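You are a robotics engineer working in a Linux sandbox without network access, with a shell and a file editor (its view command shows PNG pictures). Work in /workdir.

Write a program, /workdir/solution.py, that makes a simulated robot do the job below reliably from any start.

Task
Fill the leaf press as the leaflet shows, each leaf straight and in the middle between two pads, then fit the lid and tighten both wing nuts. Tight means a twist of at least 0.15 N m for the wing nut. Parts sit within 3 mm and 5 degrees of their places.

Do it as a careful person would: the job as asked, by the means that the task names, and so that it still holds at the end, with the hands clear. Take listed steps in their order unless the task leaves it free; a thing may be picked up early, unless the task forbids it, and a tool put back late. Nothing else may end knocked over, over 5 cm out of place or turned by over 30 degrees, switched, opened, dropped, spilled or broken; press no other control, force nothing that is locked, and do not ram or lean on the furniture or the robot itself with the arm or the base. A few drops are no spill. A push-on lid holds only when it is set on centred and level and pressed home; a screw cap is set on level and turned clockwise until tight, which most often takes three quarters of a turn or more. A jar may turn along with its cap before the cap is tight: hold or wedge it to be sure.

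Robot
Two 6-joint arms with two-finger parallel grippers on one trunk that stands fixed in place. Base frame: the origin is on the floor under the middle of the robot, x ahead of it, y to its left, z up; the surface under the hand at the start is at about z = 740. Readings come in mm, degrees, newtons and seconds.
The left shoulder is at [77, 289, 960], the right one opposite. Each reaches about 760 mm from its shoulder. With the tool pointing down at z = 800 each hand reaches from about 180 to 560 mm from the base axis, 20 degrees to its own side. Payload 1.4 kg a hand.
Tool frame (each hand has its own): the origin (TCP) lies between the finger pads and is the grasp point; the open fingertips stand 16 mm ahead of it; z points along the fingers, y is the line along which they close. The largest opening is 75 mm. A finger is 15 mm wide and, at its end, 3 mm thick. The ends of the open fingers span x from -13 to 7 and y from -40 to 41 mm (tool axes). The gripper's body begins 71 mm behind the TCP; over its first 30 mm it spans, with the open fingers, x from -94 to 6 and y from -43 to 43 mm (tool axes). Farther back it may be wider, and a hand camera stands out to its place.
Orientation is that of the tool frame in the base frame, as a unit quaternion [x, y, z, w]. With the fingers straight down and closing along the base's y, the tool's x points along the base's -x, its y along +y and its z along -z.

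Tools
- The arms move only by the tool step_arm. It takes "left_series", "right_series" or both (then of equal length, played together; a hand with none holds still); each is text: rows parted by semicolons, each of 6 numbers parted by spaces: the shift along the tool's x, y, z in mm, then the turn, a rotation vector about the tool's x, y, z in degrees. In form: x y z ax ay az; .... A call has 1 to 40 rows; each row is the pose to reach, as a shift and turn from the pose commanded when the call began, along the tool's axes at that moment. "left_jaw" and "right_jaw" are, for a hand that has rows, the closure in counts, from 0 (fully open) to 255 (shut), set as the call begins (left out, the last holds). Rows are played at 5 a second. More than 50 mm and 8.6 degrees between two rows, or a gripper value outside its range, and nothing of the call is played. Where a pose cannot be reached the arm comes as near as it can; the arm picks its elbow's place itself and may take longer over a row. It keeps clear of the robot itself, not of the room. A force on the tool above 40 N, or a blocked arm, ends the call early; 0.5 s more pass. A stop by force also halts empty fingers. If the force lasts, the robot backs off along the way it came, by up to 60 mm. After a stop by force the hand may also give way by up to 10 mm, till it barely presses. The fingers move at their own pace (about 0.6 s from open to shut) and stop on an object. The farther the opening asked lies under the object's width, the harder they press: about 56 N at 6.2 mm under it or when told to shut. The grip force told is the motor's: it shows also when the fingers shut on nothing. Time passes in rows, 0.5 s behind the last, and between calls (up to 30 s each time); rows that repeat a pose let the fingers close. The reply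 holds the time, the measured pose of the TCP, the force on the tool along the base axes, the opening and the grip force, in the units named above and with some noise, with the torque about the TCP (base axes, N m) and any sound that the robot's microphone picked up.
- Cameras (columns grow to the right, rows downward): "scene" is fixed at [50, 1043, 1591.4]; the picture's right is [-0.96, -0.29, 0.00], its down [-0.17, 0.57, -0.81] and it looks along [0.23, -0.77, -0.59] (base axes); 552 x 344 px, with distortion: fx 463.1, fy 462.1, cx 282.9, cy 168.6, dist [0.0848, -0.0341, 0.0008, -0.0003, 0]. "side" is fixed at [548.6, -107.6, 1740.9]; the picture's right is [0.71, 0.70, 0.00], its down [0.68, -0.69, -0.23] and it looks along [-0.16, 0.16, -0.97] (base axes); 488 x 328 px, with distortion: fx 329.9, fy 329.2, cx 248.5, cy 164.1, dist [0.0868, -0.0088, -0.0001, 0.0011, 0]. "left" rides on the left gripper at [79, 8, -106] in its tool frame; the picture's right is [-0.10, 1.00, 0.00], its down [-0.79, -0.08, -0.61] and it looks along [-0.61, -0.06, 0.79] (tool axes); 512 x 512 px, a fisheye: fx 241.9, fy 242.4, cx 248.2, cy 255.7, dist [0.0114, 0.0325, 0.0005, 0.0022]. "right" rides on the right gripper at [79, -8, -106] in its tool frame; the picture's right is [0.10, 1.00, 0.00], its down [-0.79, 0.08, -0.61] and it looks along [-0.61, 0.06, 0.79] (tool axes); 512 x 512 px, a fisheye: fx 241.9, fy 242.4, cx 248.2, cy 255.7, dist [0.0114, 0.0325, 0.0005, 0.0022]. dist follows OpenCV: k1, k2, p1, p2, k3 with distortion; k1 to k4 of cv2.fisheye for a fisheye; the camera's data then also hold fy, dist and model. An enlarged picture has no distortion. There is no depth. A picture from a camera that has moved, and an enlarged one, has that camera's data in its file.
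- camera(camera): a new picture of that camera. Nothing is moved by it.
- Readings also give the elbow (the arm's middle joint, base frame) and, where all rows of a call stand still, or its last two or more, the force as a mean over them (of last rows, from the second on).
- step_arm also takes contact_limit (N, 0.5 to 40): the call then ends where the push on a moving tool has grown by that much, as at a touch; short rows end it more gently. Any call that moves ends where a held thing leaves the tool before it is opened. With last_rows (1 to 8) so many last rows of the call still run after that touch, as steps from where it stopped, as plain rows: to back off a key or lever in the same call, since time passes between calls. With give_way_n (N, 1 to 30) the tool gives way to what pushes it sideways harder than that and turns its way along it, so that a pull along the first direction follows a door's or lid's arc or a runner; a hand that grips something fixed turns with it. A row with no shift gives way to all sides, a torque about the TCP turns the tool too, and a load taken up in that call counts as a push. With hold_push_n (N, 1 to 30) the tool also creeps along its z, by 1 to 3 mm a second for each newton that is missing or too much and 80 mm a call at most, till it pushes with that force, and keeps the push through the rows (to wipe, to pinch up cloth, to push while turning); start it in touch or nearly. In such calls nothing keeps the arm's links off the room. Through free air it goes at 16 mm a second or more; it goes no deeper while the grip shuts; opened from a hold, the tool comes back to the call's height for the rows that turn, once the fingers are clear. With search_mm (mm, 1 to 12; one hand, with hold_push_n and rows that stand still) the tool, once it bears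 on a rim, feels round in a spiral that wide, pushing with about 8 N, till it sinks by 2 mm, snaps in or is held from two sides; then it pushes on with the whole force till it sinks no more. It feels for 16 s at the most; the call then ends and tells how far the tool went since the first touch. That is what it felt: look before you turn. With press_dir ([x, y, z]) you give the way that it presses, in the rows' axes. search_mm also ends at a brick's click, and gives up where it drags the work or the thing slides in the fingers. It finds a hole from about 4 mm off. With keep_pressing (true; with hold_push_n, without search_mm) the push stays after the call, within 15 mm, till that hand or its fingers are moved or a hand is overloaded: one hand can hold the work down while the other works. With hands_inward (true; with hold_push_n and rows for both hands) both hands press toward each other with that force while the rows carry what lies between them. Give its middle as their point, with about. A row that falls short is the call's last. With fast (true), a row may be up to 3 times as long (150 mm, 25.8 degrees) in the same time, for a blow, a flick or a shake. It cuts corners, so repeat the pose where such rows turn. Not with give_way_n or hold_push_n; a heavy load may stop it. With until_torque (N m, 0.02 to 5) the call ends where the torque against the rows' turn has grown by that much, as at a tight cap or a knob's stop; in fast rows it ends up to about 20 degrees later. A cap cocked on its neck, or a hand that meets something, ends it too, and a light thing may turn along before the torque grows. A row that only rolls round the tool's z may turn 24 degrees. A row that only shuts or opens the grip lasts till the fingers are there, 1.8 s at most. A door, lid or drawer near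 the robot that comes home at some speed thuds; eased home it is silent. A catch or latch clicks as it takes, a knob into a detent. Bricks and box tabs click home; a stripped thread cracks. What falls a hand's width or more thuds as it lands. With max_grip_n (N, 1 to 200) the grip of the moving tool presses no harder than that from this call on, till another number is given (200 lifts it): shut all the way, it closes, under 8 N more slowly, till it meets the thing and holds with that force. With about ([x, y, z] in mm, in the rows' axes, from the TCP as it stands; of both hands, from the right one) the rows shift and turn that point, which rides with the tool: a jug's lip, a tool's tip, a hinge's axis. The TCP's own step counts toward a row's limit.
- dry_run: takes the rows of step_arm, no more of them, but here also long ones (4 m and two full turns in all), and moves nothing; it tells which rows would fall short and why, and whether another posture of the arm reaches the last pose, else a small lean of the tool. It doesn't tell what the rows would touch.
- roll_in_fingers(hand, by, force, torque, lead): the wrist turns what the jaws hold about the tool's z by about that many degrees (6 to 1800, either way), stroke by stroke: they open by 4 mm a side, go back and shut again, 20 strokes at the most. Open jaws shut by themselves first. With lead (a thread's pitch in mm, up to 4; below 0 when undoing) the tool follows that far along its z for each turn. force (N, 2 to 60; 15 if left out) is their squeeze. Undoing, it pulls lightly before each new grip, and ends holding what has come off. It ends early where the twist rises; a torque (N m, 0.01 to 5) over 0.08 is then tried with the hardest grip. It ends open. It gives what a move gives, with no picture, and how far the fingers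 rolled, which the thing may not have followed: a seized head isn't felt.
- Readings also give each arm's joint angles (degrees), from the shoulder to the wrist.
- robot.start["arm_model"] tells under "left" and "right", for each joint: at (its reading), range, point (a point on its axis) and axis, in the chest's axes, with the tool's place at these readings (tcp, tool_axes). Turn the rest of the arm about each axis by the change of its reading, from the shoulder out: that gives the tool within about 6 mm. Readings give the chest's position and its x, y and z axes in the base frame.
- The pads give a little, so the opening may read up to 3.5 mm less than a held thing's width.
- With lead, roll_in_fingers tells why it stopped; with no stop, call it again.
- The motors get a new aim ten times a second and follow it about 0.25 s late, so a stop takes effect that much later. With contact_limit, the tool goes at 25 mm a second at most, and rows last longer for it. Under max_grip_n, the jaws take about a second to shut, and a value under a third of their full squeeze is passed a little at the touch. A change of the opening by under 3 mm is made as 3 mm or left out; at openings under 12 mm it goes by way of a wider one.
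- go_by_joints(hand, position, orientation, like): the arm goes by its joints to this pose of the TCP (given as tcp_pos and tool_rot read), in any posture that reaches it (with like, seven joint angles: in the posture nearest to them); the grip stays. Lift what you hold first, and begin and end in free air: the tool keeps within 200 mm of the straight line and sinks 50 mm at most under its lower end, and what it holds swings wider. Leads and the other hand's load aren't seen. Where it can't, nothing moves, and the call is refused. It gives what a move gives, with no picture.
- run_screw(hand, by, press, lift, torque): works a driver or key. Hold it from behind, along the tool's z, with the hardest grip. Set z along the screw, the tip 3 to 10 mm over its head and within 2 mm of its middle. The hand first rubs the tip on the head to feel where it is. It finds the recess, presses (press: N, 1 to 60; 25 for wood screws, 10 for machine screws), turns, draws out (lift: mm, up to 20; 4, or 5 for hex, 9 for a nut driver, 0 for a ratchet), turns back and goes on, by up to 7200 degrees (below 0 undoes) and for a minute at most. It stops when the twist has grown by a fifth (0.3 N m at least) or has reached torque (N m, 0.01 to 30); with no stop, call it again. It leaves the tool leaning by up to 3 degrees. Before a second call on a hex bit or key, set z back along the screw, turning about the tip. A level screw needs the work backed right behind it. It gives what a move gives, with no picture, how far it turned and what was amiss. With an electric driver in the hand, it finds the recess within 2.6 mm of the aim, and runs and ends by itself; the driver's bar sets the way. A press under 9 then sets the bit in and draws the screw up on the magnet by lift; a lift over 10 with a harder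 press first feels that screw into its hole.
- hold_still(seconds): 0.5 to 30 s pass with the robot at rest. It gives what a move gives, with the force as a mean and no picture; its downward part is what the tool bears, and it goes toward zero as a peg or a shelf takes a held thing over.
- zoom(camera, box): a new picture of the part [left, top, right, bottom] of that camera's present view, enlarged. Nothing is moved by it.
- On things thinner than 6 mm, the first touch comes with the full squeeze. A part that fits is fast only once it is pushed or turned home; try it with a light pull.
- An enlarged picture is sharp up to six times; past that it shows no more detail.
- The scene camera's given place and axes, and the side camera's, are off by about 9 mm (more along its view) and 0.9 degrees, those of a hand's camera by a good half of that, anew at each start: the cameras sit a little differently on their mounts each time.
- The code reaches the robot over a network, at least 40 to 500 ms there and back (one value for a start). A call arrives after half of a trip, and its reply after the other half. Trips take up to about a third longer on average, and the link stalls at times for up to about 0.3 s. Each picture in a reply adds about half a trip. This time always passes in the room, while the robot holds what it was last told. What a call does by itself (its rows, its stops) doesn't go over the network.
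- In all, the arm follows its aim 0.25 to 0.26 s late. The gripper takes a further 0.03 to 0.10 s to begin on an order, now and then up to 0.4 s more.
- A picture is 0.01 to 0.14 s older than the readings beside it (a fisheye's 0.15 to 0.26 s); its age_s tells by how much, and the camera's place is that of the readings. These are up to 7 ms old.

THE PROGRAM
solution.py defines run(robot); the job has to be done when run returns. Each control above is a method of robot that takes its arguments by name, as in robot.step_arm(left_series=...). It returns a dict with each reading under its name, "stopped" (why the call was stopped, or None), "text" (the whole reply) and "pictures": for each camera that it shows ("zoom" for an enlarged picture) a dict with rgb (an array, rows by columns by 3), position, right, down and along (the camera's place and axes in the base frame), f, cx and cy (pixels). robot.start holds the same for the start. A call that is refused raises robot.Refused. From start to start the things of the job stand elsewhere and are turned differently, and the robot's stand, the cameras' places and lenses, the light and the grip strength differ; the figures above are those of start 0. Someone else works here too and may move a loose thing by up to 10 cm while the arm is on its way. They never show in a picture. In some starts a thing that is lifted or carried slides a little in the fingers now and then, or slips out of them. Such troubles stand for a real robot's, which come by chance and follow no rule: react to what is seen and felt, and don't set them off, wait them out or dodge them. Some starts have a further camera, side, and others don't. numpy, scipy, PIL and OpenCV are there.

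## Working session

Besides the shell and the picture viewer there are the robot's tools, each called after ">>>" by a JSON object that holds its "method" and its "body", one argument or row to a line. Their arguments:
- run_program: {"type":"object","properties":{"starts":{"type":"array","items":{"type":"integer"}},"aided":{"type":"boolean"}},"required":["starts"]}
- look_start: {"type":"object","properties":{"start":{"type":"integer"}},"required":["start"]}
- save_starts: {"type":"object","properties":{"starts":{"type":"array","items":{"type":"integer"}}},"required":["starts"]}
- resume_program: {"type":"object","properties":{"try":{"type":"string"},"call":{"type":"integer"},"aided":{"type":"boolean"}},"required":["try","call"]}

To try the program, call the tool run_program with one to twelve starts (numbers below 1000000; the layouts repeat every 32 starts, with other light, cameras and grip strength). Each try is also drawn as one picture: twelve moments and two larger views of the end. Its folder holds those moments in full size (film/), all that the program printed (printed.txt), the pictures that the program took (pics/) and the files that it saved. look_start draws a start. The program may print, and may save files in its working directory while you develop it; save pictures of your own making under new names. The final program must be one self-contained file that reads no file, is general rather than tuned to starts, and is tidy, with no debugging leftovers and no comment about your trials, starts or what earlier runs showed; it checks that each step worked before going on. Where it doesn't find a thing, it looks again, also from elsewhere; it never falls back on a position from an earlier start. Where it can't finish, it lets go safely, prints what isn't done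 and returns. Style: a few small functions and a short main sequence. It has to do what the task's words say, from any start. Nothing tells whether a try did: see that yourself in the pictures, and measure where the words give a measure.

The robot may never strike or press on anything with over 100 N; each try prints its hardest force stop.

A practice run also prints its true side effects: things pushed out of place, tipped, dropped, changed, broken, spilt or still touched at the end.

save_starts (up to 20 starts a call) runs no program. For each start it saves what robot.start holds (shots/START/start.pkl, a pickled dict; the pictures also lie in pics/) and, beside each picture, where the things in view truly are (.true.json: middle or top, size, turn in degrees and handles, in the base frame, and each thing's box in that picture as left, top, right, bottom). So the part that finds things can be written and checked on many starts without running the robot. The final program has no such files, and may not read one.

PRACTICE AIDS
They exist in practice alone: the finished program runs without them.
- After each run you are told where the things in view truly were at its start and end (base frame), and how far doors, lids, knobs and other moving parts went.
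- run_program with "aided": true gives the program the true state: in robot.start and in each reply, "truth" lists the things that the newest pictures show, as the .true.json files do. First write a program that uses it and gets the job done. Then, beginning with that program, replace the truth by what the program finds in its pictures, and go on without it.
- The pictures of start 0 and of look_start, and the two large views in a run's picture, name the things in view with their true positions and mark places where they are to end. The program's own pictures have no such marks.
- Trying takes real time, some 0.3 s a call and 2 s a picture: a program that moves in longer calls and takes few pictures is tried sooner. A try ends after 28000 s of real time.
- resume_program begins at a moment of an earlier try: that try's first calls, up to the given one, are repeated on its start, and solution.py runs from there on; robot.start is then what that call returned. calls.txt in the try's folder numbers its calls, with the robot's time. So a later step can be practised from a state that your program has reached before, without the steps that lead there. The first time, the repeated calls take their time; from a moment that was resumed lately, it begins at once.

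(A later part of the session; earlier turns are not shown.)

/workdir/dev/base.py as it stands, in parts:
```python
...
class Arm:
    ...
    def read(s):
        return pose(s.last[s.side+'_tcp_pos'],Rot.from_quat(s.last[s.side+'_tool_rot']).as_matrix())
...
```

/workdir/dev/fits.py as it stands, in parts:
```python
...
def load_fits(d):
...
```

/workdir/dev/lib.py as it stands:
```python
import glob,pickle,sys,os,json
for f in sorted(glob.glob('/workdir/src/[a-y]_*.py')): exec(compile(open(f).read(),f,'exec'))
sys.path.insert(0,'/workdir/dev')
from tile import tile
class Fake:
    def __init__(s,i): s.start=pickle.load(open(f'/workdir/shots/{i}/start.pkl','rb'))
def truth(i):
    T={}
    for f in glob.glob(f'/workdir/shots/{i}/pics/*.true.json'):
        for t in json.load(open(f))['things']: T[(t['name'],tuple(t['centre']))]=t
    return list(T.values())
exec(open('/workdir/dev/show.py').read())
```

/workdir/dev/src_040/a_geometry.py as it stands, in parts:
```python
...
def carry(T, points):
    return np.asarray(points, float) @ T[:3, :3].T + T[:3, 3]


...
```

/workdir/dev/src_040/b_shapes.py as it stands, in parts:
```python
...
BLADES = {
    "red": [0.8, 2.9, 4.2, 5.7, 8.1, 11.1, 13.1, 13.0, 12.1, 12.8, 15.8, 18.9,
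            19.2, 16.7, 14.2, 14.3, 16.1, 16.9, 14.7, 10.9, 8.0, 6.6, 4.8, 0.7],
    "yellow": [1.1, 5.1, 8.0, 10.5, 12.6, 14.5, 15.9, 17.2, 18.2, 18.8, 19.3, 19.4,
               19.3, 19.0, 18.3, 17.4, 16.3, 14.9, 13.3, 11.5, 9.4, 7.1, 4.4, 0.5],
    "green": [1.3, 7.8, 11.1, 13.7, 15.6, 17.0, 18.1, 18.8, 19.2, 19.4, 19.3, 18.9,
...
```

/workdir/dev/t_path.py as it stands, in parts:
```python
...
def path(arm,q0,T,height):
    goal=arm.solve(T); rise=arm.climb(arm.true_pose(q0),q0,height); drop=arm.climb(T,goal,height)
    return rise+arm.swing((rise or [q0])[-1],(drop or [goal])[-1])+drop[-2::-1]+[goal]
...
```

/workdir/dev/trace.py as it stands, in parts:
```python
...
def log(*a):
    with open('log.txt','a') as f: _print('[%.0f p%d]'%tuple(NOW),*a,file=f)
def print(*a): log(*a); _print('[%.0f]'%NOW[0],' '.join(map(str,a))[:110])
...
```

```bash
cd /workdir; cat > /tmp/t6.py <<'E'
import sys,re
sys.argv=['x']; __name__='m'; exec(open('/workdir/dev/fits.py').read())
np.set_printoptions(precision=1,suppress=True,floatmode='fixed',sign=' ')
def on_plane(cam,ray,B,h):
    o=carry(inv(B),cam[:3,3]); d=B[:3,:3].T@cam[:3,:3]@ray
    return (o+d*(h-o[2])/d[2])[:2]
ds=[d for d in sorted(glob.glob('/workdir/runs/038_*')+glob.glob('/workdir/runs/039_*')+glob.glob('/workdir/runs/040_*')) if os.path.exists(d+'/fits.pkl')]
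rows=[]
for d in ds:
    F,pics=load_fits(d); L=open(d+'/log.txt').read().split('\n'); byn={}
    for f in F: byn.setdefault(f['n'],[]).append(f)
    def meas(n):
        fs=byn.get(n,[]); b=[f for f in fs if f['shape']['material']=='pad' and len(f['shape']['posts'])]; t=[f for f in fs if f['shape']['material']=='pad' and len(f['shape']['loops']) and not len(f['shape']['holes'])]
        if not b or not t: return None
        b,t=b[-1],max(t,key=lambda f:f['score']); h=t['shape']['loops'][0][0,2]; B=b['pose']; c=carry(t['pose'],[0,0,h])
        raw=carry(inv(B),c)[:2]; pr=on_plane(b['camera'],carry(inv(t['camera']),c),B,h)
        l=[f for f in fs if f['shape']['material'] in BLADES]; leaf=lraw=None
        if l:
            l=max(l,key=lambda f:f['score']); p=carry(inv(l['camera']),carry(l['pose'],[0,0,2])); leaf=on_plane(b['camera'],p,B,h+2); lraw=carry(inv(B)@b['camera'],p)
        s=np.sign(B[1,0]); 
        return raw*s,pr*s,None if leaf is None else leaf*s,None if lraw is None else lraw*[s,s,1]-[0,0,h+2]
    lastpad=None; rel=None
    for i,l in enumerate(L):
        m=re.search(r' p(\d+)\]',l)
        if not m: continue
        n=int(m[1])
        if re.search(r'(lies_right|inspect\w*) pad',l) : lastpad=meas(n)
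        if 'before release' in l: rel=meas(n)
        if re.search(r'(lies_right|inspect\w*) \w+ leaf',l):
            x=meas(n)
            if x is None or x[2] is None or rel is None or rel[2] is None or lastpad is None: continue
            T=[t for t in L[i:i+3] if '  T ' in t]
            print(os.path.basename(d)[:13].ljust(13),l.split()[3][:3],'pad raw',lastpad[0],x[0],'proj',lastpad[1],rel[1],x[1],'leaf held',rel[3],'laid',x[2],' '.join(re.findall(r'\w+\([^)]*\)',T[0])[-2:]) if T else '')
            rows.append(np.r_[lastpad[0],x[0],lastpad[1],rel[1],x[1],rel[3],x[2]])
R=np.array(rows); pickle.dump(R,open('/tmp/R.pkl','wb'))
print('raw view diff',(R[:,0:2]-R[:,2:4]).std(0),'proj view diff',(R[:,4:6]-R[:,8:10]).std(0),'release',(R[:,13:15]-R[:,10:12]).std(0))
E
timeout 500 python /tmp/t6.py
```

```text
040_start100  red pad raw [ 0.7  0.9] [ 0.4  0.9] proj [-0.3  1.0] [ 1.0  1.1] [ 1.1  1.0] leaf held [-0.4 -0.1 10.7] laid [ 0.1 -0.3] 
040_start100  yel pad raw [ 1.3  0.6] [ 0.3  0.6] proj [ 0.5  0.7] [ 1.6  0.7] [ 1.2  0.7] leaf held [ 0.2 -0.2 11.5] laid [-0.3  0.0] 
040_start100  gre pad raw [ 1.5  1.2] [ 0.3  0.9] proj [ 0.6  1.3] [ 1.7  1.4] [ 1.1  1.0] leaf held [-0.0  0.2 11.1] laid [-0.2 -0.2] 
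040_start101  red pad raw [-0.2  0.0] [-0.3  0.3] proj [-0.9  0.1] [ 0.7  0.5] [ 0.8  0.4] leaf held [-0.4 -0.3  9.2] laid [ 0.0 -0.3] 
040_start101  yel pad raw [ 0.7 -0.8] [ 0.2 -0.6] proj [-0.0 -0.7] [ 1.2 -0.4] [ 1.1 -0.5] leaf held [ 0.3 -0.1 10.7] laid [-0.3 -0.3] 
040_start101  gre pad raw [ 0.4  0.1] [ 0.0  0.3] proj [-0.6  0.2] [ 0.9  0.6] [ 1.0  0.4] leaf held [-0.1 -0.5 11.4] laid [ 0.1 -0.6] 
040_start102  red pad raw [-1.4 -0.9] [-1.2 -0.9] proj [-1.3 -0.9] [-0.5 -0.8] [-0.5 -0.9] leaf held [-0.4 -0.0 10.8] laid [-0.3  0.0] 
040_start102  yel pad raw [-0.8 -0.8] [-0.9 -0.9] proj [-1.5 -0.8] [-0.1 -0.7] [-0.0 -0.8] leaf held [-0.1  0.1  8.3] laid [-0.8 -0.3] 
040_start102  gre pad raw [ 0.9 -0.2] [ 0.6 -0.3] proj [ 0.2 -0.2] [ 1.4 -0.2] [ 1.5 -0.2] leaf held [ 0.5 -0.5 10.9] laid [ 0.1 -0.5] 
040_start103  red pad raw [ 0.3  0.9] [ 0.0  1.0] proj [-0.2  0.9] [ 1.0  1.1] [ 1.1  1.1] leaf held [  0.1   0.4  11.5] laid [ 0.1  0.6] 
040_start103  yel pad raw [ 0.6  0.3] [ 0.2  0.3] proj [-0.3  0.4] [ 1.1  0.5] [ 1.0  0.5] leaf held [-0.3 -0.2 12.7] laid [-0.5 -0.3] 
040_start103  gre pad raw [ 0.5  0.3] [ 0.3  0.2] proj [-0.3  0.3] [ 0.4  0.5] [ 0.7  0.2] leaf held [ 0.5  0.4  9.7] laid [ 0.8  0.1] 
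040_start104  red pad raw [-0.0 -0.5] [ 0.0 -0.2] proj [-0.7 -0.4] [ 2.0 -0.1] [ 0.9 -0.1] leaf held [-0.1 -0.1 10.8] laid [ 0.2  0.2] 
040_start104  yel pad raw [ 0.1 -1.1] [-1.4  0.2] proj [-0.7 -1.1] [-0.2 -0.9] [-0.6  0.2] leaf held [-0.7 -0.1 10.9] laid [-1.4  1.0] 
040_start104  gre pad raw [ 0.4  0.0] [-1.3  0.2] proj [-0.3  0.1] [-0.3  0.2] [-0.4  0.2] leaf held [ 0.5 -0.3 10.9] laid [ 0.3 -0.2] 
040_start105  red pad raw [ 1.0  0.8] [-1.3  1.3] proj [ 1.7  0.7] [-0.4  0.8] [ 1.2  1.3] leaf held [ 0.5 -0.2  9.2] laid [ 3.3 -1.8] 
040_start105  red pad raw [ 1.0  0.8] [ 1.4  0.4] proj [ 1.7  0.7] [ 1.2  0.6] [ 0.9  0.5] leaf held [ 0.2  0.0  2.7] laid [-0.1 -0.0] 
040_start105  yel pad raw [ 1.6  0.2] [-1.1  0.3] proj [ 0.7  0.3] [ 0.8  0.3] [ 0.4  0.3] leaf held [  0.6   0.2  10.1] laid [-0.1  0.5] 
040_start105  gre pad raw [ 1.5 -0.4] [-0.6 -0.3] proj [ 0.8 -0.3] [ 0.8 -0.3] [ 0.5 -0.2] leaf held [  0.9   0.1  10.1] laid [ 0.4  0.3] 
040_start57   red pad raw [-0.7  0.7] [-0.7  0.9] proj [-1.6  0.8] [-0.0  0.9] [-0.1  0.9] leaf held [-0.3  0.1 10.8] laid [-0.1 -0.0] 
040_start57   yel pad raw [-0.0  0.2] [-0.6  0.4] proj [-0.9  0.3] [ 0.3  0.4] [ 0.0  0.4] leaf held [-0.1 -0.2 12.6] laid [-0.1 -0.9] 
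040_start57   gre pad raw [ 0.4  0.3] [-1.3  0.2] proj [-0.3  0.3] [-0.2  0.7] [-0.2  0.3] leaf held [-0.1  0.3 10.0] laid [-0.2  0.2] 
040_start60   red pad raw [-0.9  0.8] [-3.4  0.4] proj [-0.8  0.8] [ 0.3  1.0] [-1.7  0.5] leaf held [-0.5  0.5 11.9] laid [-1.1  0.3] 
040_start60   yel pad raw [-0.7 -0.4] [ 0.8  0.6] proj [-1.5 -0.3] [ 1.5  0.8] [ 1.3  0.7] leaf held [ 0.5  0.2  9.0] laid [ 0.6 -0.0] 
040_start60   gre pad raw [-0.4 -0.2] [-1.1 -0.2] proj [ 0.1 -0.2] [-0.3 -0.1] [-0.5 -0.1] leaf held [ 0.6 -0.1  9.2] laid [ 0.6 -0.1] 
040_start62   red pad raw [-1.1  0.8] [-0.6  0.8] proj [-0.4  0.8] [-0.0  0.6] [ 0.2  0.8] leaf held [-0.4  0.0 11.2] laid [-0.3  0.2] 
040_start62   yel pad raw [-0.7  1.1] [-0.6  1.2] proj [-0.0  1.1] [ 0.1  1.1] [ 0.1  1.2] leaf held [-0.2 -0.1 10.2] laid [-1.0  0.3] 
040_start62   gre pad raw [-1.1 -0.4] [-0.9 -0.3] proj [-0.3 -0.5] [ 0.0 -0.2] [-0.4 -0.3] leaf held [ 0.3  0.4  9.1] laid [-0.2  0.6] 
040_start63   red pad raw [ 0.4  0.6] [-3.7  0.3] proj [ 0.9  0.6] [ 1.1  0.8] [-1.2  0.4] leaf held [-0.6 -0.9 13.3] laid [-1.9 -1.0] 
040_start63   red pad raw [ 0.4  0.6] [ 0.3 -1.4] proj [ 0.9  0.6] [-0.5 -1.3] [-0.3 -1.4] leaf held [-0.1  0.1  2.6] laid [-0.6  0.0] 
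040_start63   yel pad raw [ 0.4 -0.6] [-0.8 -0.4] proj [-0.4 -0.5] [-0.1 -0.3] [-0.1 -0.3] leaf held [  0.2   0.0  11.2] laid [-0.6  0.1] 
040_start63   gre pad raw [ 0.6  0.2] [-0.7  0.3] proj [-0.5  0.3] [ 0.2  0.7] [ 0.4  0.4] leaf held [-0.2  0.4 11.2] laid [-0.2  0.4] 
040_start66   red pad raw [-0.6  0.5] [-0.6  0.6] proj [-1.4  0.6] [-0.0  0.7] [-0.1  0.7] leaf held [ 0.4 -0.4 13.3] laid [ 0.4 -0.4] 
040_start66   yel pad raw [ 0.7 -0.3] [-0.3 -0.1] proj [-0.1 -0.2] [ 0.5 -0.1] [ 0.4 -0.1] leaf held [-0.3  0.2 11.3] laid [-1.0  0.2] 
040_start66   gre pad raw [ 0.6  0.9] [ 0.8  1.2] proj [-0.7  1.0] [-0.1  1.2] [-0.0  1.2] leaf held [  0.1   0.3  11.1] laid [ 0.6  0.7] 
040_start81   red pad raw [-0.1  0.9] [-0.9  0.2] proj [-0.8  0.9] [ 1.3  1.1] [-0.0  0.6] leaf held [ 0.6 -0.1 12.2] laid [ 0.1 -0.2] 
040_start81   yel pad raw [-0.8  0.4] [-1.1  0.4] proj [-1.4  0.5] [ 0.1  0.4] [-0.4  0.4] leaf held [-0.4 -0.1 12.6] laid [-0.5  0.1] 
040_start81   gre pad raw [-0.8  1.0] [-0.9  1.0] proj [-0.7  1.0] [ 0.5  1.1] [-0.1  1.0] leaf held [-0.2  0.1 12.0] laid [-0.6  0.1] 
raw view diff [ 1.0  0.5] proj view diff [ 0.9  0.5] release [ 0.6  0.4]
```

```bash
cd /workdir && ls && wc -l src/*.py && cat dev/mk.sh && cat dev/ed.py
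```

```text
dev
pics
runs
shots
solution.py
src
start0
view
   108 src/a_geometry.py
   159 src/b_shapes.py
   376 src/c_vision.py
   428 src/d_arm.py
   227 src/e_cell.py
   399 src/f_layers.py
   422 src/g_nuts.py
    30 src/z_main.py
  2149 total
#!/bin/bash
cd /workdir; cat src/[a-y]_*.py "$@" > solution.py; python3 -m py_compile solution.py && rm -rf __pycache__
def sub(f,a,b,n=1):
    f='/workdir/src/'+f; s=open(f).read(); assert s.count(a)>=1,(f,a); assert n==0 or s.count(a)==1,('ambiguous',f,a); open(f,'w').write(s.replace(a,b))
def cut(f,start,end,new):
    """replace from the line start up to (not including) end"""
    f='/workdir/src/'+f; s=open(f).read(); i=s.index(start); j=len(s) if end is None else s.index(end,i+1); open(f,'w').write(s[:i]+new+s[j:])
A,B,C,D,E,F,G,Z='a_geometry.py','b_shapes.py','c_vision.py','d_arm.py','e_cell.py','f_layers.py','g_nuts.py','z_main.py'
```

```bash
cd /workdir && cat src/d_arm.py
```

```text
# ---------------------------------------------------------------- arms

JOINTS = [0, 1, 3, 4, 5, 6]
DOWN = np.diag([-1.0, 1.0, -1.0, 1.0])
CRUISE = TABLE + 105
PLAY = 0.15
"""Half the backlash of the first joint."""
ERROR_SPREAD = np.r_[1.5, 2, 2, 3, 3, 4, np.tile([1.5, 1, 1, 1, 1, 0.3], 2), 1, 1, 1, 0.05, 1, 1, 1, 0.6, 0.6, 0.3]
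"""How large an arm's errors may be: each joint's offset, slope and bend, three sags, backlash, the hand's pose."""
LEAST_BEND = 28.0
"""The arm cannot be steered with a straighter elbow."""
MARGINS = np.array([3.0, 3.0, 5.0, 3.0, 3.0, 3.0])
AMPLE, SCANT = 1.25, 0.8
"""What share of these margins to the joints' limits a plan leaves, and what will do once things are in place."""
BEAM_FRONT, BEAM_BOTTOM, BEAM_TOP, FOOT_RADIUS = 165.0, 784.0, 864.0, 76.0
"""The beam that bears the arms, and each arm's foot on it."""
GIVE = np.array([0.14, 0.33, 0.29, 0.23, 0.2, 0.16])
"""How far each joint trails its command through friction."""


def pointing(yaw=0.0, tilt=0.0, lean=0.0):
    """A hand that points down, tilted about its closing line and leaning across it."""
    return turn(z=yaw) @ turn(x=lean) @ turn(y=-tilt) @ DOWN


def hand_at(x, y, z, yaw=0.0, tilt=0.0):
    return shift(x, y, z) @ pointing(yaw, tilt)


def tips_at(x, y, z, yaw=0.0, tilt=0.0):
    """A hand whose fingertips are over x, y and reach down to z."""
    return hand_at(x, y, z + 5.75 * abs(np.sin(np.radians(tilt))), yaw, tilt) @ shift(z=-TIP)


class Arm:
    """One arm. All poses that go in and out are true ones, as far as its calibration knows."""

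    def __init__(self, robot, side):
        self.robot, self.side, self.sign = robot, side, 1 if side == "left" else -1
        start, model = robot.start, robot.start["arm_model"][side]
        chest = frame(start["chest position"], start["chest axes"])
        self.rest = np.array(model["at"])[JOINTS]
        self.limits = np.array(model["range"])[JOINTS].T
        self.limits[0, 2] = LEAST_BEND
        self.pivots = carry(chest, np.array(model["point"])[JOINTS])
        axes = np.array(model["axis"])[JOINTS] @ chest[:3, :3].T
        self.axes = axes / norm(axes, axis=1)[:, None]
        self.rest_pose = chest @ frame(model["tcp"], model["tool_axes"])
        self.errors = np.zeros(len(ERROR_SPREAD))
        self.holding, self.source, self.slack, self.q = [], None, 0.0, self.rest
        self.note(start)
        self.aim, self.way = self.q, np.zeros(6)
        self.lens = start["pictures"][side]
        camera = frame(self.lens["position"], [self.lens[key] for key in ("right", "down", "along")])
        self.mount = inv(self.chain(self.q)[0]) @ camera

    # ------------------------------------------------------------ kinematics

    def chain(self, q):
        """The tool's nominal pose at these joint angles, and the joints' pivots and axes."""
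        T, pivots, axes = np.eye(4), [], []
        for pivot, axis, angle in zip(self.pivots, self.axes, q - self.rest):
            pivots.append(T[:3, :3] @ pivot + T[:3, 3])
            axes.append(T[:3, :3] @ axis)
            step = turn(*(axis * angle))
            step[:3, 3] = pivot - step[:3, :3] @ pivot
            T = T @ step
        return T @ self.rest_pose, np.array(pivots), np.array(axes)

    def error_terms(self, q, slack):
        """How much each entry of the error vector adds to each joint angle."""
        T, pivots, axes = self.chain(q)
        lever = (np.cross(carry(T, PALM.mean(0)) - pivots, -UP) * axes).sum(1) / 300
        away = np.radians(q - [30, 45, 75, 55, 90, 0])
        sag, play = np.diag(lever)[:, 1:4], np.eye(6)[:, :1] * slack / PLAY
        return np.c_[np.eye(6), np.diag(np.sin(away)), np.diag(1 - np.cos(away)), sag, play]

    def joint_errors(self, q, slack):
        return self.error_terms(q, slack) @ self.errors[:-6] + np.eye(6)[0] * slack

    def true_pose(self, q, slack=0.0):
        return self.chain(q + self.joint_errors(q, slack))[0] @ from_six(self.errors[-6:])

    def nominal_joints(self, T, q, limits=(-360, 360)):
        """Joint angles near q that bring the nominal tool to T, and how far it then misses."""
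        last = np.inf
        for _ in range(25):
            now, pivots, axes = self.chain(q)
            miss = np.r_[T[:3, 3] - now[:3, 3], 3 * now[:3, :3] @ to_six(inv(now) @ T)[3:]]
            if norm(miss) < 0.02 or abs(last - norm(miss)) < 0.05:
                break
            last = norm(miss)
            slope = np.c_[np.radians(np.cross(axes, now[:3, 3] - pivots)), 3 * axes].T
            step = np.linalg.solve(slope.T @ slope + 0.01 * np.eye(6), slope.T @ miss)
            q = np.clip(q + step * min(1, 40 / abs(step).max()), *limits)
        return q, norm(miss)

    def solve(self, T, near=None, room=0.4, slack=0.0):
        """The joint angles that truly reach T with some room to their limits, or None."""
        limits = self.limits + room * np.array([MARGINS, -MARGINS])
        T = T @ inv(from_six(self.errors[-6:]))
        q = self.first_guess(T) if near is None else near
        for _ in range(2):
            errors = self.joint_errors(q, slack)
            q, miss = self.nominal_joints(T, q + errors, limits + errors)
            q = q - errors
            if miss > 0.5:
                return None
        return q

    def posture(self, T, near=None, room=0.4, slack=0.0):
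        """The same for a pose that has to be reached."""
        q = self.solve(T, near, room, slack)
        if q is None:
            raise Trouble(f"the {self.side} hand cannot reach its aim")
        return q

    def gap_to_robot(self, q, width):
        """How far the hand is from the beam and from the arm's foot."""
        points = carry(self.chain(q)[0], np.r_[hull(width), finger_backs(width)])
        x, _, z = points.T
        beam = np.max([x - BEAM_FRONT, BEAM_BOTTOM - z, z - BEAM_TOP], axis=0)
        return min(beam.min(), norm(points[:, :2] - self.pivots[0, :2], axis=1).min() - FOOT_RADIUS)

    def first_guess(self, T):
        """A posture that faces T and has the wrist rolled about right."""
        facing = carry(self.rest_pose, PALM.mean(0))
        swing = wrap(self.bearing(carry(T, PALM.mean(0))) - self.bearing(facing))
        q = np.r_[self.rest[0] + swing * self.axes[0, 2], 45, 80, 45, 90, self.rest[5]]
        now, _, axes = self.chain(q)
        roll = wrap(np.degrees(np.arctan2(T[1, 1], T[0, 1]) - np.arctan2(now[1, 1], now[0, 1])))
        q[5] = wrap(q[5] + roll * np.sign(axes[5, 2]))
        return q

    def bearing(self, point):
        """The direction in which a point lies from the arm's foot."""
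        return np.degrees(np.arctan2(*(point[:2] - self.pivots[0, :2])[::-1]))

    def distance(self, point):
        return norm(point[:2] - self.pivots[0, :2])

    # ------------------------------------------------------------ moving

    def note(self, reply, path=()):
        """Takes this arm's readings from a reply."""
        side = self.side
        reading = shift(*reply[side + "_tcp_pos"])
        reading[:3, :3] = Rotation.from_quat(reply[side + "_tool_rot"]).as_matrix()
        q = self.nominal_joints(reading, np.array(reply[side + "_joint angles"])[JOINTS])[0]
        for step in np.diff([self.q[0], *(posture[0] for posture in path if abs(posture[0] - q[0]) > 0.6), q[0]]):
            self.slack = np.clip(self.slack - step, -PLAY, PLAY)
        self.q, self.reply = q, reply
        self.width = reply[side + "_gripper_width"]
        self.force = np.array(reply[side + "_ft_force"])
        self.moment = np.array(reply[side + "_moment"])

    @property
    def pose(self):
        return self.true_pose(self.q, self.slack)

    def rows(self, postures):
        """Rows for step_arm that lead each joint by as much as it trails."""
        origin, anchor, row, rows = inv(self.chain(self.aim + GIVE * self.way)[0]), self.aim, np.zeros(6), []
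        for q in postures:
            moves = abs(q - anchor) > 0.06
            self.way, anchor = np.where(moves, np.sign(q - anchor), self.way), np.where(moves, q, anchor)
            before, row = row, to_six(origin @ self.chain(q + GIVE * self.way)[0])
            if norm(row[3:] - before[3:]) > 180:
                row[3:] *= 1 - 360 / norm(row[3:])
            rows.append(" ".join(f"{x:.2f}" for x in row))
        self.aim = postures[-1]
        return ";".join(rows)

    def step(self, path, **options):
        """One call of step_arm. Returns how far the hand is then off its aim."""
        try:
            self.note(self.robot.step_arm(**{self.side + "_series": self.rows(path)}, **options), path)
        except self.robot.Refused as refusal:
            self.aim = self.q
            raise Trouble(f"a move was refused: {refusal}") from refusal
        return norm(to_six(inv(self.chain(self.aim)[0]) @ self.chain(self.q)[0]) * [1, 1, 1, 2, 2, 2])

    def play(self, postures, width=None, **options):
        """Runs through these joint postures, five a second, and waits for the arm. Returns why it stopped, or None."""
        if width is not None and not self.holding:
            options[self.side + "_jaw"] = int(round(255 * (1 - np.clip(width / OPEN, 0, 1))))
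        for first in range(0, len(postures), 40):
            behind = self.step(postures[first:first + 40], **options)
            for _ in range(3):
                if behind > 7 and not self.reply["stopped"]:
                    before, behind = behind, self.step([self.aim] * 3)
                    if before - behind < 1:
                        break
            if self.reply["stopped"] or behind > 30:
                self.aim, stopped = self.q, self.reply["stopped"] or "the arm fell short"
                if self.holding and "left the tool" in stopped:
                    self.source = None
                    raise Trouble(f"a part has slipped out of the {self.side} hand")
                return stopped
        return None

    def run(self, postures, width=None):
        """The same for a move that nothing should stop."""
        stopped = self.play(postures, width)
        if stopped:
            raise Trouble(f"the {self.side} arm was stopped: {stopped}")

    def swing(self, start, goal, step=35.0):
        """Postures from one to another, evenly spaced in the joints."""
        probes = [self.chain(start + (goal - start) * share)[0] for share in np.linspace(0, 1, 9)]
        moves = np.array([to_six(inv(a) @ b) for a, b in zip(probes, probes[1:])])
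        count = int(8 * max(norm(moves[:, :3], axis=1).max() / step, norm(moves[:, 3:], axis=1).max() / 7.3)) + 1
        return [start + (goal - start) * (i + 1) / count for i in range(count)]

    def slide(self, T, step=12.0):
        """Moves along a straight line from where the hand is."""
        begin, postures = self.pose, [self.q]
        move = to_six(inv(begin) @ T)
        for share in np.linspace(0, 1, int(max(norm(move[:3]) / step, norm(move[3:]) / 7)) + 2)[1:]:
            postures.append(self.posture(between(begin, T, share), postures[-1], slack=self.slack))
        self.aim = self.q
        self.play(postures[1:] + postures[-1:])

    def settle(self, T, within=0.8, tries=5):
        """Comes down to T in free air, again and again from the same side, until the hand is there."""
        goal = self.posture(T, self.q, slack=-PLAY)
        above = self.posture(shift(z=5) @ T, goal, room=0.1, slack=-PLAY)
        run_up = np.r_[-0.45, (np.sign(above - goal) * np.maximum(abs(above - goal), 0.45))[1:]]
        approach = [goal + run_up * share for share in (1, 0.7, 0.45, 0.27, 0.14, 0.05, 0, 0)]
        for attempt in range(tries):
            self.aim = self.q if attempt == 0 else (self.aim + self.q) / 2
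            self.run(self.swing(self.q, approach[0], step=12) + approach)
            self.slack = -PLAY
            if norm(to_six(inv(T) @ self.pose) * [1, 1, 0.6, 0.4, 0.4, 1]) < within:
                break

    def land(self, T):
        """Goes on down from T until something holds the hand up, and eases off. Returns the height it got to."""
        self.settle(T, within=0.7, tries=3)
        for depth in np.arange(3, 18, 1.5):
            self.run([self.posture(shift(z=-depth) @ T, self.aim, slack=self.slack)] * 2)
            if self.pose[2, 3] > T[2, 3] - depth + 3.2:
                break
        height = self.pose[2, 3]
        self.run([(self.aim + 2 * self.q) / 3])
        return height

    def travel(self, T, width=None, height=CRUISE):
        """Goes to T by way of a height at which it clears everything on the table."""
        goal = self.posture(T)
        self.aim = self.q
        rise, drop = self.climb(self.pose, self.q, height, bend=35), self.climb(T, goal, height, bend=35)
        self.run(rise)
        self.run(self.swing(self.aim, (drop or [goal])[-1]) + drop[-2::-1] + [goal, goal], width)
        if norm(self.pose[:3, 3] - T[:3, 3]) > 9:
            self.aim = self.q
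            self.run(self.swing(self.q, goal, step=12) + [goal])

    def climb(self, T, q, height, step=20.0, room=0.7, bend=0.0):
        """Postures that lift the hand from T to a height.

        At the end of its reach it draws back as it rises, and after the first step also to keep the elbow bent.
        """
        postures = []
        inward = self.pivots[0, :2] - T[:2, 3]
        while T[2, 3] < height - 1:
            rise = min(step, height - T[2, 3])
            ways = (shift(*(back * rise * inward / norm(inward)), rise) @ T for back in (0, 0.25, 0.5, 1))
            best = None
            for raised in ways:
                higher = self.solve(raised, q, room)
                if higher is not None:
                    best = raised, higher
                    if not postures or higher[2] > min(bend, q[2]):
                        break
            if best is None:
                break
            T, q = best
            postures.append(q)
        return postures

    def rise(self, height, width=None):
        """Lifts the hand by so much, as straight as its reach allows. The fingers get a head start."""
        self.aim = self.q
        postures = self.climb(self.pose, self.q, self.pose[2, 3] + height, step=8.0)
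        self.run(postures if width is None else [self.q] + postures, width)

    def over(self, T, height):
        """The pose that the hand has when it has risen from T by so much."""
        q = self.posture(T)
        return self.true_pose(([q] + self.climb(T, q, T[2, 3] + height, room=1.05))[-1])

    def reaches(self, *poses, room=AMPLE, width=OPEN):
        q = None
        for T in poses:
            q = self.solve(T, q, room)
            if q is None or self.gap_to_robot(q, width) < 6 * room:
                return False
        return True

    def can_grasp(self, T, spare=7):
        """Whether the hand reaches T with a little to spare, as a closer look may show the thing farther out or in."""
        outward = turn(z=self.bearing(T[:3, 3]))[:2, 0]
        return self.reaches(T, shift(*outward * spare, 10) @ T, shift(-spare / 2) @ T)

    def grip(self, force):
        """Shuts the fingers and waits until they hold."""
        self.play([self.aim] * (4 if force > 8 else 14), 0, max_grip_n=force)

    def take(self, force, load):
        """Grips a thing, given as points in the tool frame, and notes where it came from."""
        self.grip(force)
        self.holding, self.source = [load], self.pose

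    def release(self, width=OPEN):
        self.holding, self.source = [], None
        self.play([self.aim] * 3, width)

    def let_fall(self, width, height):
        """Lets go and rises in one move, since the fingers' motion shakes the arm and would let it sink."""
        self.holding, self.source = [], None
        self.rise(height, width)

    # ------------------------------------------------------------ the hand's camera

    def blockers(self):
        """What hides the table from a camera: the hand and what it holds."""
        pieces = [finger_solid(self.width, -1), finger_solid(self.width, 1), PALM, *self.holding]
        return [carry(self.pose, piece) for piece in pieces]

    def face(self, point, distance, yaw=0.0, tilt=0.0):
        """Points the open hand at a place from a distance, as nearly turned and tilted as asked as it can."""
        tilts = sorted(np.r_[tilt, np.arange(-24, 50, 8)], key=lambda other: abs(other - tilt - 1))
        for farther, share, tilt in product((0, 40), (1, 0.5, 0), tilts):
            T = hand_at(*point, self.bearing(point) + yaw * share, tilt) @ shift(z=-distance - farther)
            if self.reaches(T):
                return self.travel(T, OPEN)
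        raise Trouble(f"the {self.side} hand cannot get near enough to look")

    def look(self):
        picture = self.robot.camera(camera=self.side)["pictures"][self.side]
        return View(picture, self.pose @ self.mount, self.blockers())

    def look_closely(self, points, margin=10.0, blockers=()):
        """An enlarged picture that shows these points."""
        wide = View(self.lens, self.pose @ self.mount)
        uv = np.clip(wide.pixels(points), 30, wide.size - 30)
        room = margin / wide.mm_per_pixel(points)[:, None]
        low, high = np.maximum((uv - room).min(0), 30), np.minimum((uv + room).max(0), wide.size - 30)
        middle, half = (low + high) / 2, np.maximum((high - low) / 2, 42)
        corners = np.clip(np.r_[middle - half, middle + half], 0, wide.size.min())
        picture = self.robot.zoom(camera=self.side, box=[int(x) for x in corners])["pictures"]["zoom"]
        return View(picture, self.pose @ self.mount, [*self.blockers(), *blockers])

    def find_fingers(self):
        """Where the fingers show up, against where they should."""
        shape = Shape("finger", loops=[finger_outline(self.width, sign) for sign in (-1, 1)])
        view = View(self.look_closely(carry(self.pose, shape.points), margin=14).lens, self.mount)
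        guesses = [shift(x, y) for x in (0, -6, 6) for y in (0, -8, 8)]
        return best_fit(view, shape, guesses, [8, 8, 8, 0.3, 0.3, 0.3], enough=1)

    def measure_load(self, shape, guess, spread=(8, 3, 5, 4, 10, 4), view=None):
        """The pose of the held part in the hand, from a new picture unless one is given."""
        T = self.pose @ guess
        view = view or self.look_closely(carry(T, shape.points), margin=14)
        view = View(view.lens, self.pose @ self.mount, self.blockers()[:3])
        guesses = [T @ shift(x, 0, z) @ turn(y=pitch) for pitch, z, x in product((0, -8, 8), (0, -5), (0, -7, 7))]
        fits = best_fit(view, shape, [T], spread, reach=1.2), best_fit(view, shape, guesses, spread, reach=5)
        found = max(fits, key=lambda found: found.score + 0.4 * found.share("hole"))
        if found.score < 0.7:
            raise Trouble(f"the {self.side} hand does not hold the part as it should")
        held = inv(self.pose) @ found.pose
        self.holding = [carry(held, shape.points)]
        return held


class Calibration:
    """Works out both arms' errors from all sightings of parts that lie level at a known height."""

    NOISE = np.diag([0.3, 0.3, 0.5, 0.3, 0.25, 0.1]) ** 2

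    def __init__(self, arms):
        self.arms, self.marks, self.sightings = arms, [], []

    def new_mark(self, pose):
        self.marks.append(pose)
        return len(self.marks) - 1

    def knows(self, arm):
        return any(sighting[0] is arm for sighting in self.sightings)

    def add(self, arm, mark, found):
        """Takes in one sighting of a mark and returns the level pose that it gives."""
        weight = np.linalg.cholesky(inv(4 * inv(found.firmness + 1e-3 * np.eye(6)) + self.NOISE)).T
        seen = inv(arm.pose) @ found.pose
        self.sightings.append((arm, arm.q, arm.slack, mark, seen, weight))
        for _ in range(3):
            self.improve()
        off = to_six(inv(self.marks[mark]) @ arm.pose @ seen)
        free = [0, 1, 2, 5]
        x, y, z, yaw = np.linalg.lstsq(np.r_[weight[:, free], [[0, 0, 1, 0]]], np.r_[weight @ off, 0], rcond=None)[0]
        return self.marks[mark] @ level(x, y, z, yaw)

    def improve(self):
        """One step of robust least squares over the errors and the marks' places."""
        count = len(ERROR_SPREAD)
        stiffness = np.r_[np.tile(ERROR_SPREAD ** -2, 2), np.full(3 * len(self.marks), 1e-4)]
        normal = np.diag(stiffness)
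        pull = -stiffness * np.r_[self.arms[0].errors, self.arms[1].errors, np.zeros(3 * len(self.marks))]
        for arm, q, slack, mark, seen, weight in self.sightings:
            hand, pivots, axes = arm.chain(q + arm.joint_errors(q, slack))
            part, back = hand @ from_six(arm.errors[-6:]) @ seen, self.marks[mark][:3, :3].T
            pivots, axes = np.r_[pivots, [hand[:3, 3]] * 3], np.r_[axes, hand[:3, :3].T]
            turns = np.r_[back @ np.radians(np.cross(axes, part[:3, 3] - pivots)).T, back @ axes.T]
            shifts = np.r_[back @ hand[:3, :3], np.zeros((3, 3))]
            slope = np.zeros((6, len(pull)))
            first = self.arms.index(arm) * count
            slope[:, first:first + count] = np.c_[turns[:, :6] @ arm.error_terms(q, slack), shifts, turns[:, 6:]]
            slope[[0, 1, 5], 2 * count + 3 * mark + np.arange(3)] = -1
            slope, misfit = weight @ slope, weight @ to_six(inv(self.marks[mark]) @ part)
            trust = 1 / np.sqrt(1 + misfit @ misfit / 25)
            normal += trust * slope.T @ slope
            pull -= trust * slope.T @ misfit
        step = np.linalg.solve(normal, pull)
        for arm, change in zip(self.arms, step[:2 * count].reshape(2, -1)):
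            arm.errors = arm.errors + change
        self.marks = [T @ level(x, y, 0, yaw) for T, (x, y, yaw) in zip(self.marks, step[2 * count:].reshape(-1, 3))]
```

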